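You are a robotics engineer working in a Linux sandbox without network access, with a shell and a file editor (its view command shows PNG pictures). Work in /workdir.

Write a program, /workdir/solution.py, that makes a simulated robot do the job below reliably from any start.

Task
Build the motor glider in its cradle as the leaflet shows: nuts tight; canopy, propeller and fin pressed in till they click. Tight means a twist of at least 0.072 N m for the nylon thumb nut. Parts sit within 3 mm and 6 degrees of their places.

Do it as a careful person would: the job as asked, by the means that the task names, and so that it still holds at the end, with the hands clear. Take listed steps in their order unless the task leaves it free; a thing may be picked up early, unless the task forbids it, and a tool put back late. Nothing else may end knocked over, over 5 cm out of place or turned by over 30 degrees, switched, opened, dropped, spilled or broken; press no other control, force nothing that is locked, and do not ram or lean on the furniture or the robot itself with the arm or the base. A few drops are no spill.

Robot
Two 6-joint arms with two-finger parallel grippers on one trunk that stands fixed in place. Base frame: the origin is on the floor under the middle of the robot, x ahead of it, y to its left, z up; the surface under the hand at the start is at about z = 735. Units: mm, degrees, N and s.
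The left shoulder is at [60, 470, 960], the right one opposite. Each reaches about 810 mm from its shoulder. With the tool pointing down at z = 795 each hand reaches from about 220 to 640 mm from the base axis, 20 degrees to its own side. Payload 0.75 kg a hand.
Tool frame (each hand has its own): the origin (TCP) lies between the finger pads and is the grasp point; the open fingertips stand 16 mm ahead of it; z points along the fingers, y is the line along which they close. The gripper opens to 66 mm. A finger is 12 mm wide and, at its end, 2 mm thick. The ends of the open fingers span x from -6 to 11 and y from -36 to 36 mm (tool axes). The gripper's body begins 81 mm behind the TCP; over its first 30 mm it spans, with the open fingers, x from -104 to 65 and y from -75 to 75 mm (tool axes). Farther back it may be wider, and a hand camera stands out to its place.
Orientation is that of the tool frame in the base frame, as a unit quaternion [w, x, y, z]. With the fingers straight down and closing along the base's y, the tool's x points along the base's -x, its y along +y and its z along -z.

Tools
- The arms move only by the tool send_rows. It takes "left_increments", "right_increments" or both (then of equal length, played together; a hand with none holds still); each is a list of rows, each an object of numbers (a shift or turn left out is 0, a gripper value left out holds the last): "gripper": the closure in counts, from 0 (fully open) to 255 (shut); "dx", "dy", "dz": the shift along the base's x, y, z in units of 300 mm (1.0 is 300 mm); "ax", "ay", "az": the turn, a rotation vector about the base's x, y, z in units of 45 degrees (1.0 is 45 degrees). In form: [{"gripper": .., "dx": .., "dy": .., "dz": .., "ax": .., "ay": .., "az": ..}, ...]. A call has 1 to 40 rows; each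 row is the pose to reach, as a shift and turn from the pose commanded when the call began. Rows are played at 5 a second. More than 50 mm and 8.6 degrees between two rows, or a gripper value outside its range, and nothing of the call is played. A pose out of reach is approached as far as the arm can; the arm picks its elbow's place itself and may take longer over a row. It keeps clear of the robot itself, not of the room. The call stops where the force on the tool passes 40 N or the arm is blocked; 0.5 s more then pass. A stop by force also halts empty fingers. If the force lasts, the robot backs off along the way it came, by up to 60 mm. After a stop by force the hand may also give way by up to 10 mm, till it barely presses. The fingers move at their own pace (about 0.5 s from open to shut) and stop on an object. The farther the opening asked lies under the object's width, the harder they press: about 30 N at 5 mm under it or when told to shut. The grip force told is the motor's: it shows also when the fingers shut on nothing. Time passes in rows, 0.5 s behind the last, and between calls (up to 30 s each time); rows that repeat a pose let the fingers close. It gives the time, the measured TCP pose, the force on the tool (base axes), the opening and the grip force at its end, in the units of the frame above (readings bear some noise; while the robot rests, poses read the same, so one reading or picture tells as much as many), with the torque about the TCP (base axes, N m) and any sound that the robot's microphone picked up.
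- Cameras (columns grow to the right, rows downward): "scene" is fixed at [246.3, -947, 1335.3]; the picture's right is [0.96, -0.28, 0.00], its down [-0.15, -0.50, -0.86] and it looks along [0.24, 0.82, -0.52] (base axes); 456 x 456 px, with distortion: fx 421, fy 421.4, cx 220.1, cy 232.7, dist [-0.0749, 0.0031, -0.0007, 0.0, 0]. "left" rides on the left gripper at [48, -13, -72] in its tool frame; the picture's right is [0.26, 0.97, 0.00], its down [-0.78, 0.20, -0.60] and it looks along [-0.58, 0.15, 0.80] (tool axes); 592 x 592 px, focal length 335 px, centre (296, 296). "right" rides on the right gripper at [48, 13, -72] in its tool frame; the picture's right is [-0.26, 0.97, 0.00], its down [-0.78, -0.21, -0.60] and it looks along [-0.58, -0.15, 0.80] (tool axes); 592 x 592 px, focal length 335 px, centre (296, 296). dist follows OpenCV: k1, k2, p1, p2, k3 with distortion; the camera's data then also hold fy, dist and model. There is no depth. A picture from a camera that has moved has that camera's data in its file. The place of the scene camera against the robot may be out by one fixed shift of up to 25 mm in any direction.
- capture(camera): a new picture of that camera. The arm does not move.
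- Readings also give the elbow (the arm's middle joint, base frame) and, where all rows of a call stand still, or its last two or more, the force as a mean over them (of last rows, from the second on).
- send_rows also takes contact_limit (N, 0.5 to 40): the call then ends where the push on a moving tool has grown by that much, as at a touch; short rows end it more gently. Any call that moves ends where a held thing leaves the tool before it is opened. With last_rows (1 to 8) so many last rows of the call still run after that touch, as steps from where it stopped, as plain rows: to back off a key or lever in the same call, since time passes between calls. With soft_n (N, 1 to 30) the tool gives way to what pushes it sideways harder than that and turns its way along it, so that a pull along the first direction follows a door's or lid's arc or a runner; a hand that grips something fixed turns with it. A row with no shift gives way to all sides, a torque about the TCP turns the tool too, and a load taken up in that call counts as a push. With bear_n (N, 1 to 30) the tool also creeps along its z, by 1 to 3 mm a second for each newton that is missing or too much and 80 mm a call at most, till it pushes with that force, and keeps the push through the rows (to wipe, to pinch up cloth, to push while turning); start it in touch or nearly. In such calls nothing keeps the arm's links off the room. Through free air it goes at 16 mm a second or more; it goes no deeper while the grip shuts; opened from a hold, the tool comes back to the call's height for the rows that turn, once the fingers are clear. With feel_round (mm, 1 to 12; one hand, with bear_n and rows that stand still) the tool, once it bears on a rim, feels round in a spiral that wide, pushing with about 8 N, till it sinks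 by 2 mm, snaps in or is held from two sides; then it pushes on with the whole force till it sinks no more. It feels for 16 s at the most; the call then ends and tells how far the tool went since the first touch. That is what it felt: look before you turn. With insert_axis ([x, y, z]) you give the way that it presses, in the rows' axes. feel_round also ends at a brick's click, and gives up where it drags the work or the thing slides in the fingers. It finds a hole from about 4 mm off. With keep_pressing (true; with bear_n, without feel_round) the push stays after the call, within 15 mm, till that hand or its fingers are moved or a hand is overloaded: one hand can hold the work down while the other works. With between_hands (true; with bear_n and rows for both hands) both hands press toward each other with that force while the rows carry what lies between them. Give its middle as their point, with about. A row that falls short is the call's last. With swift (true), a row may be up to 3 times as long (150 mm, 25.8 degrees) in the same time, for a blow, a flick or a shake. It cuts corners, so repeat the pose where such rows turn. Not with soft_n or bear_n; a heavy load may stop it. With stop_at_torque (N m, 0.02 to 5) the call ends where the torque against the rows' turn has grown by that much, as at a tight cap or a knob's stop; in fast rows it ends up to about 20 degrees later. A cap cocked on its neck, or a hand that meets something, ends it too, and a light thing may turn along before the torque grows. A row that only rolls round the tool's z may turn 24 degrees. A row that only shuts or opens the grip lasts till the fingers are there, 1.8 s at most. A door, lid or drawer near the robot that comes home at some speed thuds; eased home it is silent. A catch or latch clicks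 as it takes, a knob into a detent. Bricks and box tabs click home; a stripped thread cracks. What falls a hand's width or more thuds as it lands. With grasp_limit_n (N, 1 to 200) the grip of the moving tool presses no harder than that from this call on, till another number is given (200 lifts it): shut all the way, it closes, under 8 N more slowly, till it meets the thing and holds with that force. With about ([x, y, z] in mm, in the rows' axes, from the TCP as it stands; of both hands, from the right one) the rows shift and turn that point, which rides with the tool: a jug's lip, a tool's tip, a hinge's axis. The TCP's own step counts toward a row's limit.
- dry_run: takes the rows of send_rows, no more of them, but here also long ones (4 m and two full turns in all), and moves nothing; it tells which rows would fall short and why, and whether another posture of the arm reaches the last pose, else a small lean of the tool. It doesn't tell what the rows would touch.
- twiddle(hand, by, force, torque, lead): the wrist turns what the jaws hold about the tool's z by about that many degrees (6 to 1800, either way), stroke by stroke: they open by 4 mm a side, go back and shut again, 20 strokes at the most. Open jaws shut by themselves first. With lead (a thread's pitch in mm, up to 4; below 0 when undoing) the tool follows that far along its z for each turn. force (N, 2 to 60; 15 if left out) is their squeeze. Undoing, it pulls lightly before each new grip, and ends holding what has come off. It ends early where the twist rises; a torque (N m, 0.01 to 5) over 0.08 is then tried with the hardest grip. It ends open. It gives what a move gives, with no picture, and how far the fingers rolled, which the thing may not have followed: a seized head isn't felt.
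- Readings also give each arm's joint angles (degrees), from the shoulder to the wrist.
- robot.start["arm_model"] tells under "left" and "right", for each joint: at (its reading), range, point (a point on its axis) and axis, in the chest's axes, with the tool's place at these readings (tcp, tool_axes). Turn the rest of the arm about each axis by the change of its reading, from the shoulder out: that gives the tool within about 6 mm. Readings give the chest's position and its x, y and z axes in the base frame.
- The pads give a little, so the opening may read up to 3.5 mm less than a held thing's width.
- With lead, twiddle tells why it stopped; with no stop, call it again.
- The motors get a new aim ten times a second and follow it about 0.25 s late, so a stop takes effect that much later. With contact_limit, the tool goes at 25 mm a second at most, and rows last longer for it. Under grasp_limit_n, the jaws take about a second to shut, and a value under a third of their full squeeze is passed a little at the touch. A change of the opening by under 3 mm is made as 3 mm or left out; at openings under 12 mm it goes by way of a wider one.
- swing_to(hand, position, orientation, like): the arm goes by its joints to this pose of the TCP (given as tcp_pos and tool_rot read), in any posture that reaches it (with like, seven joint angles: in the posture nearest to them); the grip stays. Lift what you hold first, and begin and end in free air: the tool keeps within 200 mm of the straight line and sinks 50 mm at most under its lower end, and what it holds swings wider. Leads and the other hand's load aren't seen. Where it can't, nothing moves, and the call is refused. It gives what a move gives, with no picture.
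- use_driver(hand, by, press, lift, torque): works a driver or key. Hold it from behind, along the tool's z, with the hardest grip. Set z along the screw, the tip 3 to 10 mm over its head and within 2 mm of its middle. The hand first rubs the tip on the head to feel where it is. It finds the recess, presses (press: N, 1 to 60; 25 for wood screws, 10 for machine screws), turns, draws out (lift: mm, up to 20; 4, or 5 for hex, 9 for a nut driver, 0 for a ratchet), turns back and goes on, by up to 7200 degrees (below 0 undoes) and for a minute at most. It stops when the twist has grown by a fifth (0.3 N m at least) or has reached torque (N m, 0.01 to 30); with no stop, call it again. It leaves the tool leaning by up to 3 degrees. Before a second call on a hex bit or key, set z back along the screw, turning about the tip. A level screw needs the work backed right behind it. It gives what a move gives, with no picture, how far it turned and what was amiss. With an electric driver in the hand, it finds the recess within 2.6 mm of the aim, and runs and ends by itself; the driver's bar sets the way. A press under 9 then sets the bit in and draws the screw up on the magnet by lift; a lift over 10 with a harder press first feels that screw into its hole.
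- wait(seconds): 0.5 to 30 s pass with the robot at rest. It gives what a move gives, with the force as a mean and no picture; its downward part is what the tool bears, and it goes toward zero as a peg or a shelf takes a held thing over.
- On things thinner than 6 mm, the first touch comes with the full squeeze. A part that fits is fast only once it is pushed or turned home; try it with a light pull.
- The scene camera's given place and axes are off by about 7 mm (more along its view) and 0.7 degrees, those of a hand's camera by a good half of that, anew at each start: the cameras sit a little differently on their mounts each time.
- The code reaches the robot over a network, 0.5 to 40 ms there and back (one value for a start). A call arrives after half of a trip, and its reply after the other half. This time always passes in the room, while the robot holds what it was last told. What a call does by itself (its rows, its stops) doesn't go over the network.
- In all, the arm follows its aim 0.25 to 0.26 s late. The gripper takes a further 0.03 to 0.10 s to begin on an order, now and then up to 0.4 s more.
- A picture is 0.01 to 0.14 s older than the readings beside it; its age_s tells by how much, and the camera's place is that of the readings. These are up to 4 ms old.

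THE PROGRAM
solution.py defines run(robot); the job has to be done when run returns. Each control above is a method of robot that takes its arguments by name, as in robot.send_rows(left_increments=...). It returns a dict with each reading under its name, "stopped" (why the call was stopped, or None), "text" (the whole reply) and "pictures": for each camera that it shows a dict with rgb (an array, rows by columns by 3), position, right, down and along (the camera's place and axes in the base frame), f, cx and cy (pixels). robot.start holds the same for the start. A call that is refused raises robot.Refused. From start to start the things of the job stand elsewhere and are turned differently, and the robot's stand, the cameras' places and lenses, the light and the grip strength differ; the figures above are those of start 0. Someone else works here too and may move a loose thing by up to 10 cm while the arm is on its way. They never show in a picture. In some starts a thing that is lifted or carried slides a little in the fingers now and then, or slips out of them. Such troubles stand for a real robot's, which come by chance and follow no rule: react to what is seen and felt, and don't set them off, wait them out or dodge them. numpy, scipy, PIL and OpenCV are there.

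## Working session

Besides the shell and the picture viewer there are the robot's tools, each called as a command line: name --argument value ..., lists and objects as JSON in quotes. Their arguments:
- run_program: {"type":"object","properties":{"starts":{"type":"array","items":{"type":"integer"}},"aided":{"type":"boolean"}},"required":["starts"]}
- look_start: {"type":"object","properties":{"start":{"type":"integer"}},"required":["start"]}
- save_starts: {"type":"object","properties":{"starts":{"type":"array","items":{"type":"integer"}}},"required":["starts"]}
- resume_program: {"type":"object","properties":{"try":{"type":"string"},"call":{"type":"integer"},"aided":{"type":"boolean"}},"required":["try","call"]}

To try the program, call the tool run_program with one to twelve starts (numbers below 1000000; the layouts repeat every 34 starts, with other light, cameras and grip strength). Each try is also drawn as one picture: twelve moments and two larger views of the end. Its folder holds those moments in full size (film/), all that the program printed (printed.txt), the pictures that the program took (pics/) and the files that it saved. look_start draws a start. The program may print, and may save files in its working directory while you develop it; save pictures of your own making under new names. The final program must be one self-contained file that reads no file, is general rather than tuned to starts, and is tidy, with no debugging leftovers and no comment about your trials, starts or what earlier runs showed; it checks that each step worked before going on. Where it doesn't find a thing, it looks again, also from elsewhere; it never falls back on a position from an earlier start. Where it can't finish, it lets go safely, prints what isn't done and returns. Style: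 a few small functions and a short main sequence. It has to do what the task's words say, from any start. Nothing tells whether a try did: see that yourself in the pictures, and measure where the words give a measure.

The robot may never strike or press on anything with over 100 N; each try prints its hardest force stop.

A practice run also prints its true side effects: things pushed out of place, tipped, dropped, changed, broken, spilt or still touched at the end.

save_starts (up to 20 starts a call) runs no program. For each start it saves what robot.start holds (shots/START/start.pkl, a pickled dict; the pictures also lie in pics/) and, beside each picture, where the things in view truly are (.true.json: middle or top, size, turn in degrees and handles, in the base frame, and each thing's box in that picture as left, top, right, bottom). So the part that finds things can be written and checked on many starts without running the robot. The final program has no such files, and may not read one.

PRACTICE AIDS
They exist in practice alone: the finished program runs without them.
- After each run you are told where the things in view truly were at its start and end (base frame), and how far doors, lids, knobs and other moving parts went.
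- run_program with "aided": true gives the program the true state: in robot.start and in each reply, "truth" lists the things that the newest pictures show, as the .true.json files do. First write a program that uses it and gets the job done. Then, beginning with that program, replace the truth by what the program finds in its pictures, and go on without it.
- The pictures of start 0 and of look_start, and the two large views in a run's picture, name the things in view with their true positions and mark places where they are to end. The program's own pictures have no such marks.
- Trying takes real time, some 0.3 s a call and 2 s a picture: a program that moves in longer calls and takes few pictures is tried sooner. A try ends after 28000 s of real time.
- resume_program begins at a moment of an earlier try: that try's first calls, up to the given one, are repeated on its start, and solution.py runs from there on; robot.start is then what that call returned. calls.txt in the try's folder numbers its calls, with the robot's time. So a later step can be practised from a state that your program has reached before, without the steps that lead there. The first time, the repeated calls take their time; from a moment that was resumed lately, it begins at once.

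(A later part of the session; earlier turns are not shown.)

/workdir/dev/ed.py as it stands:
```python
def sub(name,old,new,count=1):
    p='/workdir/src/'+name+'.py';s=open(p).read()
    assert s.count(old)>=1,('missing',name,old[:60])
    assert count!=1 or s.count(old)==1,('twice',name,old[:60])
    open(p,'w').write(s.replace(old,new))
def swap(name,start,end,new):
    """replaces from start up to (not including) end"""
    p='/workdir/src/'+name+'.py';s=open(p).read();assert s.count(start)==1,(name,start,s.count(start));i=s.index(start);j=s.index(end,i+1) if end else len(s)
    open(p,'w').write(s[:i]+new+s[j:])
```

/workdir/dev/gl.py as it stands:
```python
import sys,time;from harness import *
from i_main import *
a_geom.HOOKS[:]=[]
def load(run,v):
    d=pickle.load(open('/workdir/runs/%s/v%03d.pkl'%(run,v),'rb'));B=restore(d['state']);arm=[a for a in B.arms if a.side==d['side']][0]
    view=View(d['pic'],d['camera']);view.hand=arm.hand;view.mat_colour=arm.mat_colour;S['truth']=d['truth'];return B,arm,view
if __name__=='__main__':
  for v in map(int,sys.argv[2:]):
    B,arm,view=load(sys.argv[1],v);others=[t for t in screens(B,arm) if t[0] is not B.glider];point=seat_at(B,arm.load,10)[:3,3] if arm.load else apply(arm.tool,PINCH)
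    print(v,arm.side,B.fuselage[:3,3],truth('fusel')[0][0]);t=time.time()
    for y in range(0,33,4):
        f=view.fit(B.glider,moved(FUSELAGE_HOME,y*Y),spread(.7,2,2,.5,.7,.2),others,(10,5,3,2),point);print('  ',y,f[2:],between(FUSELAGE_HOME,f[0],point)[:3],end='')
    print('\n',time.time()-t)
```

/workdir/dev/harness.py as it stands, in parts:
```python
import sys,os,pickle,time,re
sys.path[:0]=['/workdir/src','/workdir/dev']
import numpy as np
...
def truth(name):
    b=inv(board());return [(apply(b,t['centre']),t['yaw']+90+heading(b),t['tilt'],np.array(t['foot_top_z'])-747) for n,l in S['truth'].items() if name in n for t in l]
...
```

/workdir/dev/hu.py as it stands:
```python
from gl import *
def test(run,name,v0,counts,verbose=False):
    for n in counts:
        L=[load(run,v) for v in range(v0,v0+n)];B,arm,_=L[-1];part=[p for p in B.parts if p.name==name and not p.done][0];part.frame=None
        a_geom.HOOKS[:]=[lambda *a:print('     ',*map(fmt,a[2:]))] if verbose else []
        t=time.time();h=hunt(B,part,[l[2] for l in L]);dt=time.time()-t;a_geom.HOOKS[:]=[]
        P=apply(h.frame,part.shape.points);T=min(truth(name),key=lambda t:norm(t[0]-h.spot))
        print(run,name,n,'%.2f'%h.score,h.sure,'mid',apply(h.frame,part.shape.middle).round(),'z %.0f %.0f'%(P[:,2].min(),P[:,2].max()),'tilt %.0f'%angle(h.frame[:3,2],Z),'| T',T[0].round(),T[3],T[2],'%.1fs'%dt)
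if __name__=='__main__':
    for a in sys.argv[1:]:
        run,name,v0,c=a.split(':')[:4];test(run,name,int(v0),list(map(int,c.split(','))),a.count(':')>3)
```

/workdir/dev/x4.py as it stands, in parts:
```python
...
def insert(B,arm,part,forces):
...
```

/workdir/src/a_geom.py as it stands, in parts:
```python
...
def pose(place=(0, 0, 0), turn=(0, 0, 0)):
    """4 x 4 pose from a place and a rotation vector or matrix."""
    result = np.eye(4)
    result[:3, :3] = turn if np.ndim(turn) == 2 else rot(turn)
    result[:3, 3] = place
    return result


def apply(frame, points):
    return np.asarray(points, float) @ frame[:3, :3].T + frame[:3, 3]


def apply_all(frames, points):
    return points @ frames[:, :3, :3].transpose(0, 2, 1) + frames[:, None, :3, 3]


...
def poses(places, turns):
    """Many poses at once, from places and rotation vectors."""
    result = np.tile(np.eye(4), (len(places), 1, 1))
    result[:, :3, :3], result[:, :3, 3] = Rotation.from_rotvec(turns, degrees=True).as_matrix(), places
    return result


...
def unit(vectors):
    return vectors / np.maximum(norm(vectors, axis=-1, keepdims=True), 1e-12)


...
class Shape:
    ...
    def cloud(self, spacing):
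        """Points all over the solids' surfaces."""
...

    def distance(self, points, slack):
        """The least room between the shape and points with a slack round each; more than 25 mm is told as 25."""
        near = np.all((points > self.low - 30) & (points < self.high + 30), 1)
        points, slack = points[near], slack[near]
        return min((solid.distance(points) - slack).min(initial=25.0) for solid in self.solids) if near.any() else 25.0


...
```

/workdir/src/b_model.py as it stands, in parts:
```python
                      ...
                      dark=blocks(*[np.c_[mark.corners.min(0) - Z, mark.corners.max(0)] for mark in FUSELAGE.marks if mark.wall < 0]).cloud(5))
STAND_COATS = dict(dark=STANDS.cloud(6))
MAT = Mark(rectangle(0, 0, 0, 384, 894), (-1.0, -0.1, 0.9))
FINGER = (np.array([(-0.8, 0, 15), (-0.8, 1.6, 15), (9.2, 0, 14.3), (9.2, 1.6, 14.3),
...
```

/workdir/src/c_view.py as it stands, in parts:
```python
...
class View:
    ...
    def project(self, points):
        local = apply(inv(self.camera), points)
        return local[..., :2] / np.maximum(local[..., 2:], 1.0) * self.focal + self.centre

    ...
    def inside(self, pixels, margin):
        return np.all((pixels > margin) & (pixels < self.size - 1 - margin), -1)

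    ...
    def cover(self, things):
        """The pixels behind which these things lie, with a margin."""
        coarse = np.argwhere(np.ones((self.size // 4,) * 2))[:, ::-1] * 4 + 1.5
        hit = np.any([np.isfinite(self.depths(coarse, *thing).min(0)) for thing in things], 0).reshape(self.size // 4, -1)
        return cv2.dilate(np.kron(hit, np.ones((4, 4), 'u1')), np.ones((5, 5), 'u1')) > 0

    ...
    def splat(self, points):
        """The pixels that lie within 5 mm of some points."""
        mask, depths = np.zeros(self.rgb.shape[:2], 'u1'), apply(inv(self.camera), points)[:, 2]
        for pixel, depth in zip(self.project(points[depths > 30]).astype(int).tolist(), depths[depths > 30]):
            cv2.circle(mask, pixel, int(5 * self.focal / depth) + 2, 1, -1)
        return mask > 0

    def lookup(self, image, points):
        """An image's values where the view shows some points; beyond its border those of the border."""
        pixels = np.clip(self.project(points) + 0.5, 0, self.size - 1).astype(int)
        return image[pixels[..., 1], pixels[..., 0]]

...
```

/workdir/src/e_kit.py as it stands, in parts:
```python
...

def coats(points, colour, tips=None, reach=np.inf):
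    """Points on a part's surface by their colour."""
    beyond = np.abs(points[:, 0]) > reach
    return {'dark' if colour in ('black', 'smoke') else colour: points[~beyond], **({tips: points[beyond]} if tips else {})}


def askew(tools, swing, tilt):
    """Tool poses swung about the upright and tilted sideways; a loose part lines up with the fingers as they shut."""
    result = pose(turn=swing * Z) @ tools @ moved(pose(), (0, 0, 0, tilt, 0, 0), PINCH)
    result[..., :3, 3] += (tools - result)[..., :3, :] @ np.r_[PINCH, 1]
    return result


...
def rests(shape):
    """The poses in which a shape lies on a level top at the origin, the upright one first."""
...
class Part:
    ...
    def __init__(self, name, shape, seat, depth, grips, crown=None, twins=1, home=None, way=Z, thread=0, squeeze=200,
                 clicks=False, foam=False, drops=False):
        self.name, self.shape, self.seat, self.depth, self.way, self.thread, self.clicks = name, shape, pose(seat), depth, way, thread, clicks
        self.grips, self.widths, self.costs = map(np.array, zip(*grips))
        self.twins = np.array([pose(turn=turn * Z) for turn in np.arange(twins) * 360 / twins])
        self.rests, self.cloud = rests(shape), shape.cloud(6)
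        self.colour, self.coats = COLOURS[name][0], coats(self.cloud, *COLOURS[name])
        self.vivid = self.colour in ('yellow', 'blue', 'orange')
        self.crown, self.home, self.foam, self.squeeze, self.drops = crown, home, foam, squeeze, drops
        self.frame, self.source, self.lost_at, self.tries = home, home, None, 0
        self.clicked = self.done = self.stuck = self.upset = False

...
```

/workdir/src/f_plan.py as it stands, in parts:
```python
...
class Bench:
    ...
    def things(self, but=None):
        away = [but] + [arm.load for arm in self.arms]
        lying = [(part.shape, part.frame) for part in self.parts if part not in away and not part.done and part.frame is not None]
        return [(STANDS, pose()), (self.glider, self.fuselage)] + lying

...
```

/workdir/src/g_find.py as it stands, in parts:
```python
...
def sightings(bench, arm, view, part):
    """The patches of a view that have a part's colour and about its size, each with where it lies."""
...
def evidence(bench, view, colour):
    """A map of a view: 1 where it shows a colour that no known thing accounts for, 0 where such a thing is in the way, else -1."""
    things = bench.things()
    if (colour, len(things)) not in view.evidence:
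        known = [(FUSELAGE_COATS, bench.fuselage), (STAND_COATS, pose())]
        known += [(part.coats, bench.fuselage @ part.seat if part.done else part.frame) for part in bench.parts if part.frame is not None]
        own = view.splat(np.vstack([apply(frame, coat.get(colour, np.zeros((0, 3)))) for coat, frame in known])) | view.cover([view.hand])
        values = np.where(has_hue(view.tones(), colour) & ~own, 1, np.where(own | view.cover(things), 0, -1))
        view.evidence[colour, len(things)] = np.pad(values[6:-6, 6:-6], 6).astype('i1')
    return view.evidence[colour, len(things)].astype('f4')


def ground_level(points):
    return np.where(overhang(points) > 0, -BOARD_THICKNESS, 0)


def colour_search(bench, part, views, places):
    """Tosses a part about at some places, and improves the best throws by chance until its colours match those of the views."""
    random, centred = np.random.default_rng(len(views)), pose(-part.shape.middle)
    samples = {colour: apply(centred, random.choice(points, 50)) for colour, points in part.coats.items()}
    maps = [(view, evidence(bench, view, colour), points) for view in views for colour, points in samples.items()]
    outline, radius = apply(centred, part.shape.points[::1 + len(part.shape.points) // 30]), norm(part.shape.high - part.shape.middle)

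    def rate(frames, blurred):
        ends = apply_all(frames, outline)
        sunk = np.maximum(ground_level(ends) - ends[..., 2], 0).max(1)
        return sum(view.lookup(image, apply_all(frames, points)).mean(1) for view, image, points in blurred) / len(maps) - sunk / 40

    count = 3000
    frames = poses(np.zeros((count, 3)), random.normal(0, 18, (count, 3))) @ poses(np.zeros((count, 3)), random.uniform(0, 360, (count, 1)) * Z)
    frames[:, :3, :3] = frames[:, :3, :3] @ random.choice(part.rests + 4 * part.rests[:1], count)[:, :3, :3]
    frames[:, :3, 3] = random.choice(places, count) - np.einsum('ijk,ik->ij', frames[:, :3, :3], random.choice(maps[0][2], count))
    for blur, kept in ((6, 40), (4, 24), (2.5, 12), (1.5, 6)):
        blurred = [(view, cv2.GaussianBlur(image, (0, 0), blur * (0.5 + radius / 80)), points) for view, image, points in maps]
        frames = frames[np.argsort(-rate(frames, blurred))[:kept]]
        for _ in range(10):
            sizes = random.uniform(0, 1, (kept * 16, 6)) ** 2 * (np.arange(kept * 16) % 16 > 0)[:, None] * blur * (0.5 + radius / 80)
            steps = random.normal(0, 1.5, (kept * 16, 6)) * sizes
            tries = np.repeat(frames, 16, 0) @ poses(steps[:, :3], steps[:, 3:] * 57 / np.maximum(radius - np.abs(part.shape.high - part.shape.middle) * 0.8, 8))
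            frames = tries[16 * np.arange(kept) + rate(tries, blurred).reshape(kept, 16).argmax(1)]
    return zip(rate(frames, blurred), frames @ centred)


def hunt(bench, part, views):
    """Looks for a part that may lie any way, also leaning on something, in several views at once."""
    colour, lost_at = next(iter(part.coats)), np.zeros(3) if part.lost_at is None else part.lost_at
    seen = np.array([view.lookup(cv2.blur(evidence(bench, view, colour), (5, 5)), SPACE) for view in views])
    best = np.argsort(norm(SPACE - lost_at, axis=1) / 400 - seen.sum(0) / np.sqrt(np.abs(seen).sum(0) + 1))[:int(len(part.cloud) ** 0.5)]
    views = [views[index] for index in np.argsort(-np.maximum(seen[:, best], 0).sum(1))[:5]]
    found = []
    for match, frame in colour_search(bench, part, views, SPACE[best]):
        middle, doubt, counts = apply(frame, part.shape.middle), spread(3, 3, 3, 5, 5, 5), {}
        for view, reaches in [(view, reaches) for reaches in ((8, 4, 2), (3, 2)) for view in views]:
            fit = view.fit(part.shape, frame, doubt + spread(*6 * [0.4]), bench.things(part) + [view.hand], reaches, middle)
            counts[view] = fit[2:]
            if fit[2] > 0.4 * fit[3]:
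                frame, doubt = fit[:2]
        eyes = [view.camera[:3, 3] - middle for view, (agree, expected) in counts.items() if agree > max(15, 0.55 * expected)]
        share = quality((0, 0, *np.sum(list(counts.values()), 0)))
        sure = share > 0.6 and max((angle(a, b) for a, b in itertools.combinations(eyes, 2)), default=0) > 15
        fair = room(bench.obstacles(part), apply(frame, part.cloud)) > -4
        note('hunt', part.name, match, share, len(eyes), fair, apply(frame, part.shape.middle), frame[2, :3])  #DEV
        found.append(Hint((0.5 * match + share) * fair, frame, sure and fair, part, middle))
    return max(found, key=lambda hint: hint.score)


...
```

View /workdir/pics/m.png

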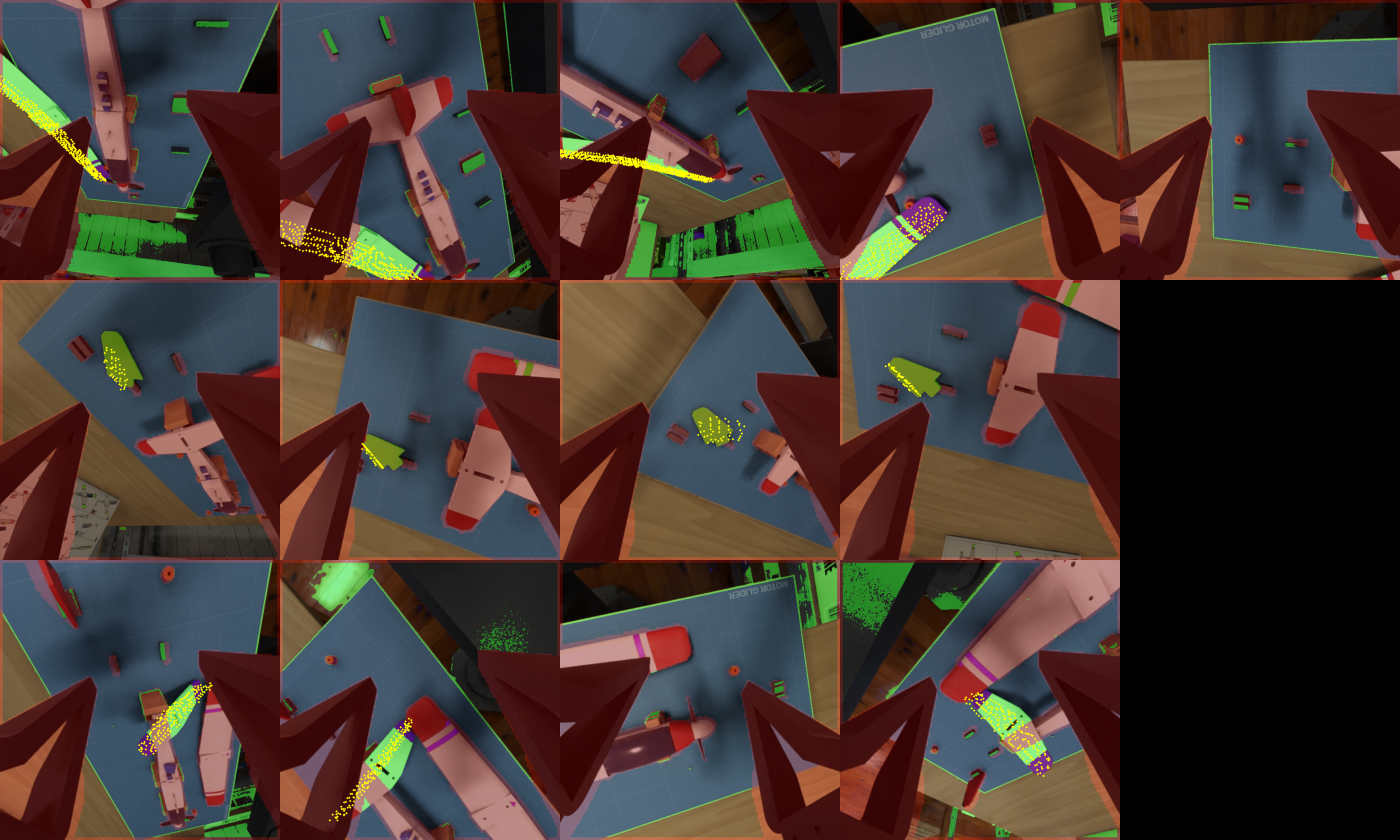

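```bash
cd /workdir/dev; cat > /tmp/e3.py <<'E'
import sys;sys.path.insert(0,'/workdir/dev')
from ed import *
sub('a_geom','''    def distance(self, points, slack):''','''    def scatter(self, density):
        """Points strewn evenly over the solids' surfaces, so many to the square millimetre, each followed by its normal."""
        faces, random = np.vstack([solid.faces for solid in self.solids]), np.random.default_rng(0)
        normals = np.cross(faces[:, 1] - faces[:, 0], faces[:, 2] - faces[:, 0])
        areas = norm(normals, axis=1) / 2
        picks = random.choice(len(faces), int(areas.sum() * density), p=areas / areas.sum())
        return np.c_[np.einsum('ij,ijk->ik', random.dirichlet((1, 1, 1), len(picks)), faces[picks]), unit(normals[picks])]

    def distance(self, points, slack):''')
swap('e_kit',"def coats(","\n\ndef askew",'''def coats(shape, colour, tips=None, reach=np.inf):
    """Points on a part's surface, with their normals, by colour."""
    points = shape.scatter(0.1)
    out = np.abs(points[:, 0]) / reach
    return {'dark' if colour in ('black', 'smoke') else colour: points[out < 1.06], **({tips: points[out > 0.94]} if tips else {})}
''')
sub('e_kit',"coats(self.cloud, *COLOURS[name])","coats(shape, *COLOURS[name])")
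sub('b_model',"STAND_COATS = dict(dark=STANDS.cloud(6))\n","")
swap('g_find',"        known = [(FUSELAGE_COATS","        values =",'''        known = [(part.coats, bench.fuselage @ part.seat if part.done else part.frame) for part in bench.parts if part.frame is not None]
        points = [apply(frame, coat[colour][:, :3]) for coat, frame in known + [(FUSELAGE_COATS, bench.fuselage)] if colour in coat]
        own = view.splat(np.vstack(points + [np.zeros((0, 3))])) | view.cover([view.hand, things[0]])
''')
swap('g_find',"def colour_search(","def hunt(",'''def colour_search(bench, part, views, places):
    """Tosses a part about at some places, and improves the best throws by chance until it covers its colours in the views."""
    random, centred, half = np.random.default_rng(len(views)), pose(-part.shape.middle), part.shape.high - part.shape.middle
    outline, levers = apply(centred, part.shape.points[::1 + len(part.shape.points) // 30]), np.sqrt(half @ half - half ** 2)
    layers = [(view, evidence(bench, view, colour), apply(centred, points[:60, :3]), points[:60, 3:])
              for view in views for colour, points in part.coats.items()]

    def rate(frames, images):
        ends = apply_all(frames, outline)
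        total = -np.maximum(ground_level(ends) - ends[..., 2], 0).max(1) / 40
        for (view, _, points, normals), image in zip(layers, images):
            sights = np.einsum('ij,ijk->ik', unit(frames[:, :3, 3] - view.camera[:3, 3]), frames[:, :3, :3])
            total += (view.lookup(image, apply_all(frames, points)) * np.abs(sights @ normals.T)).mean(1) * 2 / len(layers)
        return total

    count = 4000
    frames = poses(np.zeros(3), random.normal(0, 15, (count, 3))) @ poses(np.zeros(3), random.uniform(0, 360, (count, 1)) * Z)
    frames[:, :3, :3] = frames[:, :3, :3] @ random.choice(part.rests + 2 * part.rests[:1], count)[:, :3, :3]
    frames[:, :3, 3] = random.choice(places, count) - np.einsum('ijk,ik->ij', frames[:, :3, :3], random.choice(layers[0][2], count))
    for scale, kept in ((5, 60), (3, 30), (2, 12), (1, 6)):
        scale *= 0.6 + norm(half) / 80
        images = [cv2.GaussianBlur(layer[1], (0, 0), scale) for layer in layers]
        frames = frames[np.argsort(-rate(frames, images))[:kept]]
        for _ in range(10):
            steps = random.normal(0, 2 * scale, (16 * kept, 6)) * random.uniform(0, 1, (16 * kept, 6)) ** 2
            steps[::16] = 0
            tries = np.repeat(frames, 16, 0) @ poses(steps[:, :3], np.degrees(steps[:, 3:] / levers))
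            frames = tries[16 * np.arange(kept) + rate(tries, images).reshape(kept, 16).argmax(1)]
    return zip(rate(frames, images), frames @ centred)


''')
sub('a_geom',"np.tile(np.eye(4), (len(places), 1, 1))","np.tile(np.eye(4), (len(turns), 1, 1))")
E
python /tmp/e3.py; python hu.py 048_start197:tailplane:112:2,3,4,6 048_start193:wing:134:2,3,5,8 046_start171:propeller:79:2,3,4 046_start174:fin:124:2,3,4 2>&1 | cut -c1-200; python hu.py 046_start171:propeller:79:3:v 048_start193:wing:134:5:v
```

```text
048_start197 tailplane 2 1.25 True mid [ -17. -180.   52.] z -0 106 tilt 144 | T [ -16. -180.   52.] [ -3. 107.] 36 0.9s
048_start197 tailplane 3 1.12 True mid [ -17. -180.   52.] z -0 106 tilt 144 | T [ -16. -180.   52.] [ -3. 107.] 36 1.1s
048_start197 tailplane 4 1.17 True mid [ -17. -181.   52.] z 0 106 tilt 144 | T [ -16. -180.   52.] [ -3. 107.] 36 1.5s
048_start197 tailplane 6 1.23 True mid [ -17. -180.   52.] z -0 106 tilt 144 | T [ -16. -180.   52.] [ -3. 107.] 36 2.2s
048_start193 wing 2 0.73 False mid [167.  57.  16.] z 4 37 tilt 3 | T [176.  49.  10.] [ 0. 21.] 0 1.0s
048_start193 wing 3 0.72 False mid [166.  60.  14.] z 2 36 tilt 3 | T [176.  49.  10.] [ 0. 21.] 0 1.5s
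048_start193 wing 5 0.91 True mid [176.  49.  11.] z 0 22 tilt 0 | T [176.  49.  10.] [ 0. 21.] 0 2.4s
048_start193 wing 8 0.92 True mid [176.  49.  10.] z -0 22 tilt 0 | T [176.  49.  10.] [ 0. 21.] 0 2.5s
046_start171 propeller 2 1.12 True mid [ 42. 219.  14.] z -1 27 tilt 164 | T [ 43. 220.  13.] [-10.  36.] 90 0.9s
046_start171 propeller 3 1.18 True mid [ 42. 220.  13.] z 0 26 tilt 169 | T [ 43. 220.  13.] [-10.  36.] 90 1.2s
046_start171 propeller 4 0.64 False mid [ 41. 224.  20.] z -0 40 tilt 66 | T [ 43. 220.  13.] [-10.  36.] 90 1.7s
046_start174 fin 2 1.59 True mid [  52. -335.    8.] z -2 17 tilt 95 | T [  51. -334.    9.] [ 0. 18.] 96 0.6s
046_start174 fin 3 1.61 True mid [  50. -334.    9.] z 1 17 tilt 96 | T [  51. -334.    9.] [ 0. 18.] 96 0.8s
046_start174 fin 4 1.61 True mid [  50. -334.    9.] z 0 17 tilt 96 | T [  51. -334.    9.] [ 0. 18.] 96 1.0s
      0.88 0.75 3 True [ 41.7 220.1 13.04] [ 0.18 0. -0.98]
      0.75 0.35 1 True [ 43.78 218.91 16.54] [-0.2 0.82 0.54]
      0.75 0.37 1 True [ 43.28 218.54 15.73] [-0.17 0.84 0.52]
      0.74 0.36 0 True [ 42.73 218.13 16.05] [-0.17 0.77 0.61]
      0.75 0.36 1 True [ 43.11 218.43 15.67] [-0.17 0.84 0.52]
      0.73 0.34 0 True [ 43.67 217.66 18.65] [-0.19 0.93 0.31]
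046_start171 propeller 3 1.18 True mid [ 42. 220.  13.] z 0 26 tilt 169 | T [ 43. 220.  13.] [-10.  36.] 90 1.3s
      0.25 0.40 1 True [162.01 54.51 20.49] [ 0.06 -0.01 1. ]
      0.26 0.66 4 True [172.53 53.28 12.15] [0.01 0.01 1. ]
      0.26 0.41 1 True [162.28 55.1 20.03] [ 0.06 -0.01 1. ]
      0.26 0.77 4 True [176.38 48.85 10.92] [-0. 0. 1.]
      0.26 0.77 4 True [176.36 48.85 10.93] [-0. 0. 1.]
      0.25 0.30 0 True [159.35 49.77 29.9 ] [ 0.1 -0.04 0.99]
048_start193 wing 5 0.91 True mid [176.  49.  11.] z 0 22 tilt 0 | T [176.  49.  10.] [ 0. 21.] 0 2.2s
```

```bash
cd /workdir/dev; grep -E 'canopy' ../runs/048_start189/log.txt | grep -E ' (try|hint) ' | awk '{split($3,a,"v"); if (a[2]<47) print}' | cut -d' ' -f3- | cut -c1-130 | head -12; cat > cv.py <<'E'
from gl import *
import cv2
run,name=sys.argv[1:3];out=[]
for v in range(int(sys.argv[3]),int(sys.argv[4])):
    B,arm,view=load(run,v);p=truth(name)[0][0];px=view.project(p)
    if view.inside(px,10) and not view.cover([arm.hand])[int(px[1]),int(px[0])]:
        part=[q for q in B.parts if q.name==name][0];part.frame=None
        s=[spot for patch,spot in sightings(B,arm,view,part) if norm(spot-p)<60]
        im=cv2.getRectSubPix(view.rgb,(200,200),tuple(px.tolist())).astype('u1');cv2.putText(im,'%d %d d%d'%(v,len(s),norm(p-view.camera[:3,3])),(3,14),0,.5,(0,255,0));out.append(im)
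out=out[:14];out+=[out[0]*0]*(-len(out)%7)
cv2.imwrite('/workdir/pics/m.png',np.vstack([np.hstack(out[i:i+7]) for i in range(0,len(out),7)])[...,::-1])
E
python cv.py 048_start189 canopy 11 47
```

```text
v12 try canopy [-112.64 -186.51 12.65] [-0. -0. 1.] 0.82 0.46 25 39 12 36
v12 try canopy [-112.77 -186.66 12.65] [-0. 0. 1.] 0.81 0.43 25 38 9 38
v12 try canopy [-125.79 -204.4 12.65] [-0. 0. 1.] 0.74 0.51 24 52 1 60
v12 try canopy [-110.84 -197.77 12.42] [ 0.08 0.03 -1. ] 0.91 0.43 33 65 13 59
v12 hint canopy 1.06 [-113.74 -182.97 12.66] [-0. -0. 1.] False
v13 try canopy [-112.15 -209.72 12.42] [ 0.08 0.03 -1. ] 0.96 0.45 21 34 21 120
v13 hint canopy 0.70 [-110.97 -205.93 12.44] [ 0.08 0.03 -1. ] False
v20 try canopy [198.47 438.6 19.17] [ 0.96 0.01 -0.28] 0.84 0.88 30 58 0 0
v20 try canopy [197.19 438.52 19.17] [ 0.96 0.01 -0.28] 0.88 0.90 26 62 0 0
v20 try canopy [195.88 440.02 19.17] [-0.96 0. -0.28] 0.85 0.90 27 62 0 0
v20 try canopy [196.62 434.61 12.42] [ 0.08 0.03 -1. ] 0.85 0.91 26 60 0 0
v20 try canopy [206.23 438.02 12.65] [-0. -0. 1.] 0.84 0.98 30 62 0 0
```

View /workdir/pics/m.png

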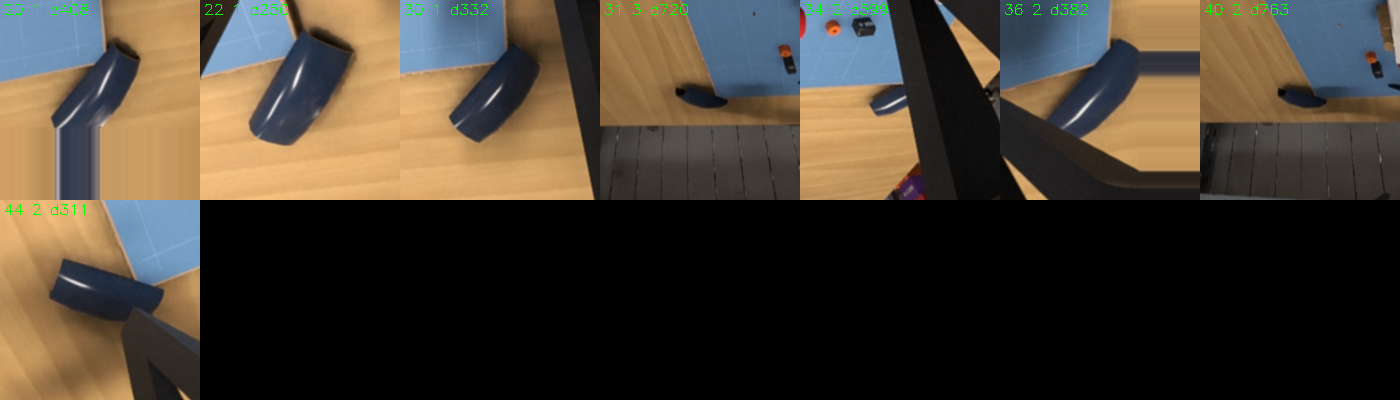

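```bash
cd /workdir; wc -l src/*; cat src/a_geom.py src/b_model.py
```

```text
   224 src/a_geom.py
   108 src/b_model.py
   276 src/c_view.py
   291 src/d_arm.py
   123 src/e_kit.py
   208 src/f_plan.py
   422 src/g_find.py
   427 src/h_job.py
   195 src/i_main.py
  2274 total
"""Builds the motor glider in its cradle.

All places are in the board's frame: the origin is the middle of the board's top, x points away from the robot, y toward
the glider's nose and z up. Units are mm, degrees and N. The hand cameras find their own place from the board's grid,
which calibrates each arm as it works; parts are measured by fitting their outlines to the pictures.
"""
import collections
import contextlib
import functools
import itertools
import re

import cv2
import numpy as np
from numpy.linalg import inv, norm
from scipy.spatial import ConvexHull
from scipy.spatial.transform import Rotation

X, Y, Z = np.eye(3)
HOOKS = []  #DEV
def note(*a): [h(*a) for h in HOOKS]  #DEV


class Trouble(Exception):
    """A step did not work out."""


# ---------------------------------------------------------------- geometry

def rot(vector):
    """Rotation matrix of a rotation vector in degrees."""
    return cv2.Rodrigues(np.radians(np.asarray(vector, float)))[0]


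def rotvec(matrix):
    return np.degrees(cv2.Rodrigues(np.ascontiguousarray(matrix[:3, :3]))[0].ravel())


def pose(place=(0, 0, 0), turn=(0, 0, 0)):
    """4 x 4 pose from a place and a rotation vector or matrix."""
    result = np.eye(4)
    result[:3, :3] = turn if np.ndim(turn) == 2 else rot(turn)
    result[:3, 3] = place
    return result


def apply(frame, points):
    return np.asarray(points, float) @ frame[:3, :3].T + frame[:3, 3]


def apply_all(frames, points):
    return points @ frames[:, :3, :3].transpose(0, 2, 1) + frames[:, None, :3, 3]


def moved(frame, step, about=None):
    """The frame shifted by step[:3] and turned by step[3:] (if given) about a point, both in the outer axes."""
    about = frame[:3, 3] if about is None else np.asarray(about, float)
    turn = rot(step[3:]) if len(step) > 3 else np.eye(3)
    return pose(about + step[:3] + turn @ (frame[:3, 3] - about), turn @ frame[:3, :3])


def poses(places, turns):
    """Many poses at once, from places and rotation vectors."""
    result = np.tile(np.eye(4), (len(turns), 1, 1))
    result[:, :3, :3], result[:, :3, 3] = Rotation.from_rotvec(turns, degrees=True).as_matrix(), places
    return result


def between(start, end, about=None):
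    """The step with which moved() takes start to end."""
    about = start[:3, 3] if about is None else np.asarray(about, float)
    change = end @ inv(start)
    return np.r_[apply(change, about) - about, rotvec(change)]


def unit(vectors):
    return vectors / np.maximum(norm(vectors, axis=-1, keepdims=True), 1e-12)


def heading(frame): return np.degrees(np.arctan2(frame[1, 0], frame[0, 0]))  #DEV
def angle(a, b):
    return np.degrees(np.arccos(np.clip(unit(a) @ unit(b), -1, 1)))


class Solid:
    """A convex body. Its tint tells how its colour stands out from what is round it (None: its outline isn't used)."""

    def __init__(self, points, tint=None):
        hull = ConvexHull(np.asarray(points, float))
        normals = hull.equations[:, :3]
        pairs = [(i, j) for i, row in enumerate(hull.neighbors) for j in row if j > i and normals[i] @ normals[j] < 0.999999]
        self.tint = tint
        self.points = hull.points[hull.vertices]
        self.faces = hull.points[hull.simplices]
        walls = np.c_[np.r_[np.eye(3), -np.eye(3)], np.r_[-hull.max_bound, hull.min_bound]]
        self.planes = np.unique(np.r_[hull.equations, walls].round(5), axis=0)
        self.ends = np.array([hull.points[np.intersect1d(*hull.simplices[list(pair)])] for pair in pairs])
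        self.sides = normals[np.array(pairs)]
        self.middle = (self.points.min(0) + self.points.max(0)) / 2
        self.radius = norm(self.points - self.middle, axis=1).max()

    def hit(self, eye, rays):
        """How far along each unit ray from the eye the body begins (inf where the ray misses it)."""
        result = np.full(len(rays), np.inf)
        near = norm(np.cross(rays, self.middle - eye), axis=1) < self.radius
        slope = rays[near] @ self.planes[:, :3].T + 1e-12
        reach = -(self.planes[:, :3] @ eye + self.planes[:, 3]) / slope
        enter, leave = np.where(slope < 0, reach, 0).max(1), np.where(slope > 0, reach, np.inf).min(1)
        result[near] = np.where(enter < leave, enter, np.inf)
        return result

    def distance(self, points):
        """A lower bound of each point's distance from the body, negative inside."""
        return (points @ self.planes[:, :3].T + self.planes[:, 3]).max(1)

    def outline(self, eye):
        """The edges that bound the body as seen from the eye, each running with the body on its left."""
        facing = np.einsum('ijk,ik->ij', self.sides, eye - self.ends[:, 0]) > 0
        ends = self.ends[facing[:, 0] != facing[:, 1]]
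        left = np.cross(ends[:, 1] - ends[:, 0], self.points.mean(0) - ends[:, 0])
        return np.where((np.sum(left * (eye - ends[:, 0]), 1) > 0)[:, None, None], ends, ends[:, ::-1])


class Mark:
    """A flat patch on a surface; its corners run anticlockwise as seen from outside.

    Where it is the top of a wall (1) or the mouth of a pocket (-1), only edges that hide their wall are used.
    """

    def __init__(self, corners, tint, sides=None, wall=0):
        corners = np.asarray(corners, float)
        self.corners, self.tint, self.sides, self.wall = corners, tint, sides, wall
        self.normal = unit(np.cross(corners, np.roll(corners, -1, 0)).sum(0))
        self.ends = np.stack([corners, np.roll(corners, -1, 0)], 1)[slice(None) if sides is None else list(sides)]

    def at(self, frame):
        return Mark(apply(frame, self.corners), self.tint, self.sides, self.wall)

    def outline(self, eye):
        sights, walls = unit(eye - self.ends.mean(1)), unit(np.cross(self.ends[:, 1] - self.ends[:, 0], self.normal))
        return self.ends[(sights @ self.normal > 0.15) & (self.wall * np.sum(sights * walls, 1) < 0.04)]


class Shape:
    """Solids and marks in one frame."""

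    def __init__(self, solids, marks=()):
        self.solids, self.marks = list(solids), list(marks)
        self.points = np.vstack([solid.points for solid in self.solids])
        self.low, self.high = self.points.min(0), self.points.max(0)
        self.middle = (self.low + self.high) / 2

    def at(self, frame):
        return Shape([Solid(apply(frame, solid.points), solid.tint) for solid in self.solids], [mark.at(frame) for mark in self.marks])

    def cloud(self, spacing):
        """Points all over the solids' surfaces."""
        patches = [self.points]
        for face in np.vstack([solid.faces for solid in self.solids]):
            count = int(norm(face - np.roll(face, 1, 0), axis=1).max() / spacing) + 1
            a, b = np.triu_indices(count + 1)
            patches.append(np.c_[a, b - a, count - b] @ face / count)
        points = np.vstack(patches)
        return np.r_[self.points, points[np.unique((points / spacing).round(), axis=0, return_index=True)[1]]]

    def scatter(self, density):
        """Points strewn evenly over the solids' surfaces, so many to the square millimetre, each followed by its normal."""
        faces, random = np.vstack([solid.faces for solid in self.solids]), np.random.default_rng(0)
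        normals = np.cross(faces[:, 1] - faces[:, 0], faces[:, 2] - faces[:, 0])
        areas = norm(normals, axis=1) / 2
        picks = random.choice(len(faces), int(areas.sum() * density), p=areas / areas.sum())
        return np.c_[np.einsum('ij,ijk->ik', random.dirichlet((1, 1, 1), len(picks)), faces[picks]), unit(normals[picks])]

    def distance(self, points, slack):
        """The least room between the shape and points with a slack round each; more than 25 mm is told as 25."""
        near = np.all((points > self.low - 30) & (points < self.high + 30), 1)
        points, slack = points[near], slack[near]
        return min((solid.distance(points) - slack).min(initial=25.0) for solid in self.solids) if near.any() else 25.0


def spread(*deviations):
    return np.diag(np.square(np.array(deviations, float)))


def turned(covariance, frame):
    """A covariance of steps along the frame's own axes, for steps along the outer ones."""
    axes = np.kron(np.eye(2), frame[:3, :3])
    return axes @ covariance @ axes.T


def corners(xs, ys, zs):
    return np.array(list(itertools.product(xs, ys, zs)), float)


def bevelled(length, width, height, bevel):
    """Corners of a box that stands on the origin, with its edges cut back."""
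    half = np.array([length, width, height]) / 2
    return np.vstack([corners(*[(-s, s) for s in half - bevel * (1 - axis)]) for axis in np.eye(3)]) + half * Z


def ring(radius, x, y, z, count=20):
    turns = np.arange(count) * 2 * np.pi / count
    return np.c_[x + radius * np.cos(turns), y + radius * np.sin(turns), np.full(count, z)]


def rectangle(x, y, z, size_x, size_y):
    return np.array([(-1, -1, 0), (1, -1, 0), (1, 1, 0), (-1, 1, 0)]) * (size_x / 2, size_y / 2, 0) + (x, y, z)


def mirrored(points, axis):
    points = np.asarray(points, float)
    return np.vstack([points, points * (1 - 2 * axis)])


def lathe(profile, count):
    """Points of a body turned about y, from (y, radius) pairs."""
    return np.vstack([ring(radius, 0, 0, y, count) for y, radius in profile])[:, [0, 2, 1]]


def oval(y, half_width, low, high, roundness, turns):
    """A cross-section between a box (roundness 0) and an ellipse (1), at the given angles."""
    sides = np.c_[np.cos(np.radians(turns)), np.sin(np.radians(turns))].round(9)
    across, up = (np.sign(sides) * np.abs(sides) ** roundness).T
    return np.c_[half_width * across, np.full(len(up), y), (high + low + (high - low) * up) / 2]
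from a_geom import *  #DEV


# ---------------------------------------------------------------- the kit and the hand
# Each part is drawn as it sits in the finished glider: y toward the nose, z up.

DARK, WHITE, PALE = (-0.33, -0.33, -0.33), (0.8, 0.3, -0.1), (1.0, 0.0, -0.6)
RED, YELLOW, BLUE, ORANGE = (1.0, -0.7, -0.5), (0.6, 0.4, -1.0), (0.9, -3.0, 1.9), (1.0, -0.2, -0.8)
BOARD_HALF, BOARD_THICKNESS = np.array([195.0, 450.0]), 12.0
GRID = (np.array([-172.27, -123.05, -73.89, -24.84, 24.79, 73.93, 123.11, 172.23]),
        np.array([-422.16, -372.39, -322.61, -272.72, -223.09, -174.15, -124.38, -74.62, -24.89,
                  24.98, 74.73, 124.45, 174.16, 223.79, 272.82, 322.55, 372.27, 422.07]))
DECK, STUDS = 64.0, (50.0, 6.0)
PINCH = np.array([4.2, 0.0, 14.6])


def cylinder(radius, y, low, high, tint=None, count=10):
    return Solid(np.r_[ring(radius, 0, y, low, count), ring(radius, 0, y, high, count)], tint)


def fuselage_shape():
    stations = [(170, 22, 38), (-20, 22.1, 38), (-142.4, 11.1, 44), (-207, 9.1, 46)]
    sections = [np.r_[corners((-w, w), [y], (DECK, keel + 8)), corners((8 - w, w - 8), [y], [keel])] for y, w, keel in stations]
    turns = np.arange(0, 360, 22.5)
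    nose = np.r_[oval(170, 21.1, 37, 71.3, 0.35, turns), oval(185, 20.2, 37.2, 72.7, 0.8, turns), oval(200, 13.5, 42.5, 69.5, 1, turns)]
    saddle = np.r_[corners((-22, 22), (76.6, -22), [DECK]), corners((-20, 20), (76.6, -5), [80])]
    solids = [Solid(np.r_[a, b]) for a, b in zip(sections, sections[1:])] + [Solid(nose, RED), Solid(saddle)]
    solids += [cylinder(2, y, 80, 100) for y in STUDS] + [cylinder(2, y, DECK, 68) for y in (-153, -199)]
    rear = [(side * w, y, DECK) for side in (-1, 1) for y, w, _ in stations[1:][::-side]]
    marks = [Mark(rectangle(0, 123.5, DECK, 44.1, 93), WHITE, (1, 3), 1), Mark(rear, WHITE, range(5), 1), Mark(rectangle(0, 160, DECK, 40, 20), WHITE, [2])]
    pockets = [(136, 17, 45), (96, 15, 23), (-39, 11.9, 22.9), (-71, 11.9, 22.9), (-176, 5.6, 26.8)]
    marks += [Mark(rectangle(0, y, DECK, width, length), DARK, wall=-1) for y, width, length in pockets]
    return Shape(solids, marks + [Mark(oval(200, 3.2, 52.8, 59.2, 1, -turns), (-1.0, 0.5, 0.5))])


def blocks(*ranges):
    return Shape([Solid(corners(*block)) for block in ranges])


def canopy_shape():
    arches = [(46, 20.7, 10.4), (33.3, 21.5, 18.9), (5.7, 21.5, 25.3), (-25.4, 21.5, 24.3), (-46, 21.2, 18)]
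    return Shape([Solid(np.vstack([oval(y, w, -h, h, 0.75, np.arange(0, 181, 15)) for y, w, h in arches]), DARK)])


def propeller_shape():
    blade = np.array([(x, 6.1 + side * sweep + skin, side * chord) for x, sweep, chord in ((12, -1.9, 3.8), (29, -1.7, 5.6), (53, -0.25, 2.2))
                      for side in (-1, 1) for skin in (-0.5, 0.5)])
    spinner = lathe([(0, 13), (16.3, 13), (24, 10.7), (30.1, 6.1), (33, 1.5)], 16)
    return Shape([Solid(spinner, WHITE), Solid(lathe([(0, 2), (-9, 2), (-12, 0.8)], 8)), Solid(blade, DARK), Solid(blade * (-1, 1, -1), DARK)])


def tailplane_shape():
    outline = mirrored([(12, 30.1), (79.7, 8.1), (85.9, -2.1), (85.9, -23.9), (77.5, -29)], X[:2])
    marks = [Mark(rectangle(0, 0, 5, 5.6, 26.8), DARK), Mark(rectangle(0, -8, 5, 124.2, 34), (0.0, 0.6, 0.4), (1, 3))]
    return Shape([Solid([(x, y, z) for x, y in outline for z in (0, 5)], PALE)], marks + [Mark(ring(2.25, 0, y, 5, 10), DARK) for y in (-23, 23)])


def fin_shape():
    outline = [(29.7, 16), (-5.4, 77.9), (-12.1, 83.7), (-29.8, 83.7), (-36, 77.6), (-31.9, 16)]
    return Shape([Solid([(x, y, z) for y, z in outline for x in (-2.5, 2.5)], RED), Solid(corners((-2.5, 2.5), (-13, 13), (0, 16)), RED)])


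def wing_shape():
    half = np.array([(16, 40.1, 2.2), (16, 33.8, 7.5), (16, 16.6, 9.5), (16, -38.2, 1.2), (16, 32.3, 0),
                     (218.7, 32.8, 15.5), (218.7, 28.5, 19.7), (218.7, 16.7, 21), (218.7, -21, 14.8), (218.7, 27.4, 14.9),
                     (231, 27.2, 16.8), (231, 15.7, 18.4), (231, -11.1, 14.6)])
    marks = [Mark(ring(2.4, 0, y, 9, 10), DARK) for y in (-22, 22)] + [Mark([(-7, 30, 9), (7, 30, 9), (0, 38, 9)], RED)]
    return Shape([Solid(corners((-16, 16), (-38, 40), (0, 9)), PALE), Solid(half, PALE), Solid(half * (-1, 1, 1), PALE)], marks)


def servo_shape():
    return Shape([Solid(bevelled(11, 22, 20, 1.3), BLUE), cylinder(4.5, -5, 20, 24), Solid(corners((-9, 9), (-7.2, -2.8), (24.3, 25.7)), WHITE)])


def nut_shape():
    body = np.vstack([ring(radius, 0, 0, z, 22)[:, [1, 0, 2]] for radius, z in ((6.7, 0), (7.75, 1), (7.75, 11), (6.7, 12))])
    return Shape([Solid(body, ORANGE)], [Mark(ring(2.2, 0, 0, z, 10)[::way], (-1.0, 0.0, 0.3)) for z, way in ((12, 1), (0, -1))])


GROUND = blocks(((-250, 500), (-800, 800), (-60, -BOARD_THICKNESS)), ((-195, 195), (-450, 450), (-BOARD_THICKNESS, 0)),
                ((-250, 500), (635, 900), (-60, 205)))
BEAM = blocks(((-100, 188), (-700, 700), (750, 837)))
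STANDS = blocks(((-19, 49), (135, 155), (0, 56)), ((-19, 49), (-10, 10), (0, 56)), ((-5, 35), (-205, -185), (0, 46)),
                ((-5, 35), (-220, -208), (0, 59)), ((-15, 19), (369, 389), (0, 10)), ((89, 111), (-400, -370), (0, 10)),
                ((-29, -21), (-301, -269), (0, 10)), ((61, 69), (-301, -269), (0, 10)), ((-142, -88), (-18, 18), (0, 12)))
FUSELAGE, WING = fuselage_shape(), wing_shape()
FUSELAGE_HOME, WING_HOME = pose((15, 0, 0)), pose((-114, 0, 12), (0, 0, 90))
FUSELAGE_COATS = dict(white=Shape(FUSELAGE.solids[:3] + FUSELAGE.solids[4:]).cloud(6), red=Shape(FUSELAGE.solids[3:4]).cloud(6),
                      dark=blocks(*[np.c_[mark.corners.min(0) - Z, mark.corners.max(0)] for mark in FUSELAGE.marks if mark.wall < 0]).cloud(5))
MAT = Mark(rectangle(0, 0, 0, 384, 894), (-1.0, -0.1, 0.9))
FINGER = (np.array([(-0.8, 0, 15), (-0.8, 1.6, 15), (9.2, 0, 14.3), (9.2, 1.6, 14.3),
                    (-19.1, 5, -36.9), (-19.1, 25.2, -36.9), (20, 5, -39.6), (20, 25.2, -39.6)]),
          np.r_[corners((-21, 19), (5, 26), [-33]), corners((-27, 25), (5, 27), (-41, -55)), corners((-22, 19), (6, 27), [-81])])
PALM = Shape(blocks(((-24, 24), (-75, 75), (-115, -81)), ((24, 50), (-24, 24), (-100, -86)), ((-106, -24), (-26, 26), (-150, -100)),
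                    ((-32, 32), (-36, 36), (-230, -115))).solids
             + [Solid([(x, y, z) for x, z in ((56, -72), (67, -83), (57, -95), (45, -84)) for y in (-26, 26)])])
FINGER_CLOUD, PALM_CLOUD = np.r_[Shape([Solid(FINGER[0])]).cloud(2.5), Shape([Solid(FINGER[1])]).cloud(6)], PALM.cloud(8)


def fingers(gap):
    return Shape([Solid((piece + gap / 2 * Y) * (1, side, 1), tint) for side in (-1, 1) for piece, tint in zip(FINGER, (DARK, None))])


@functools.lru_cache(64)
def hand_cloud(gap):
    """Points over the hand in the tool's frame, and the room that each needs beyond the fingertips'."""
    points = np.r_[mirrored(FINGER_CLOUD + gap / 2 * Y, Y), PALM_CLOUD]
    return points, np.clip(-points[:, 2] / 20, 0, 5)
```

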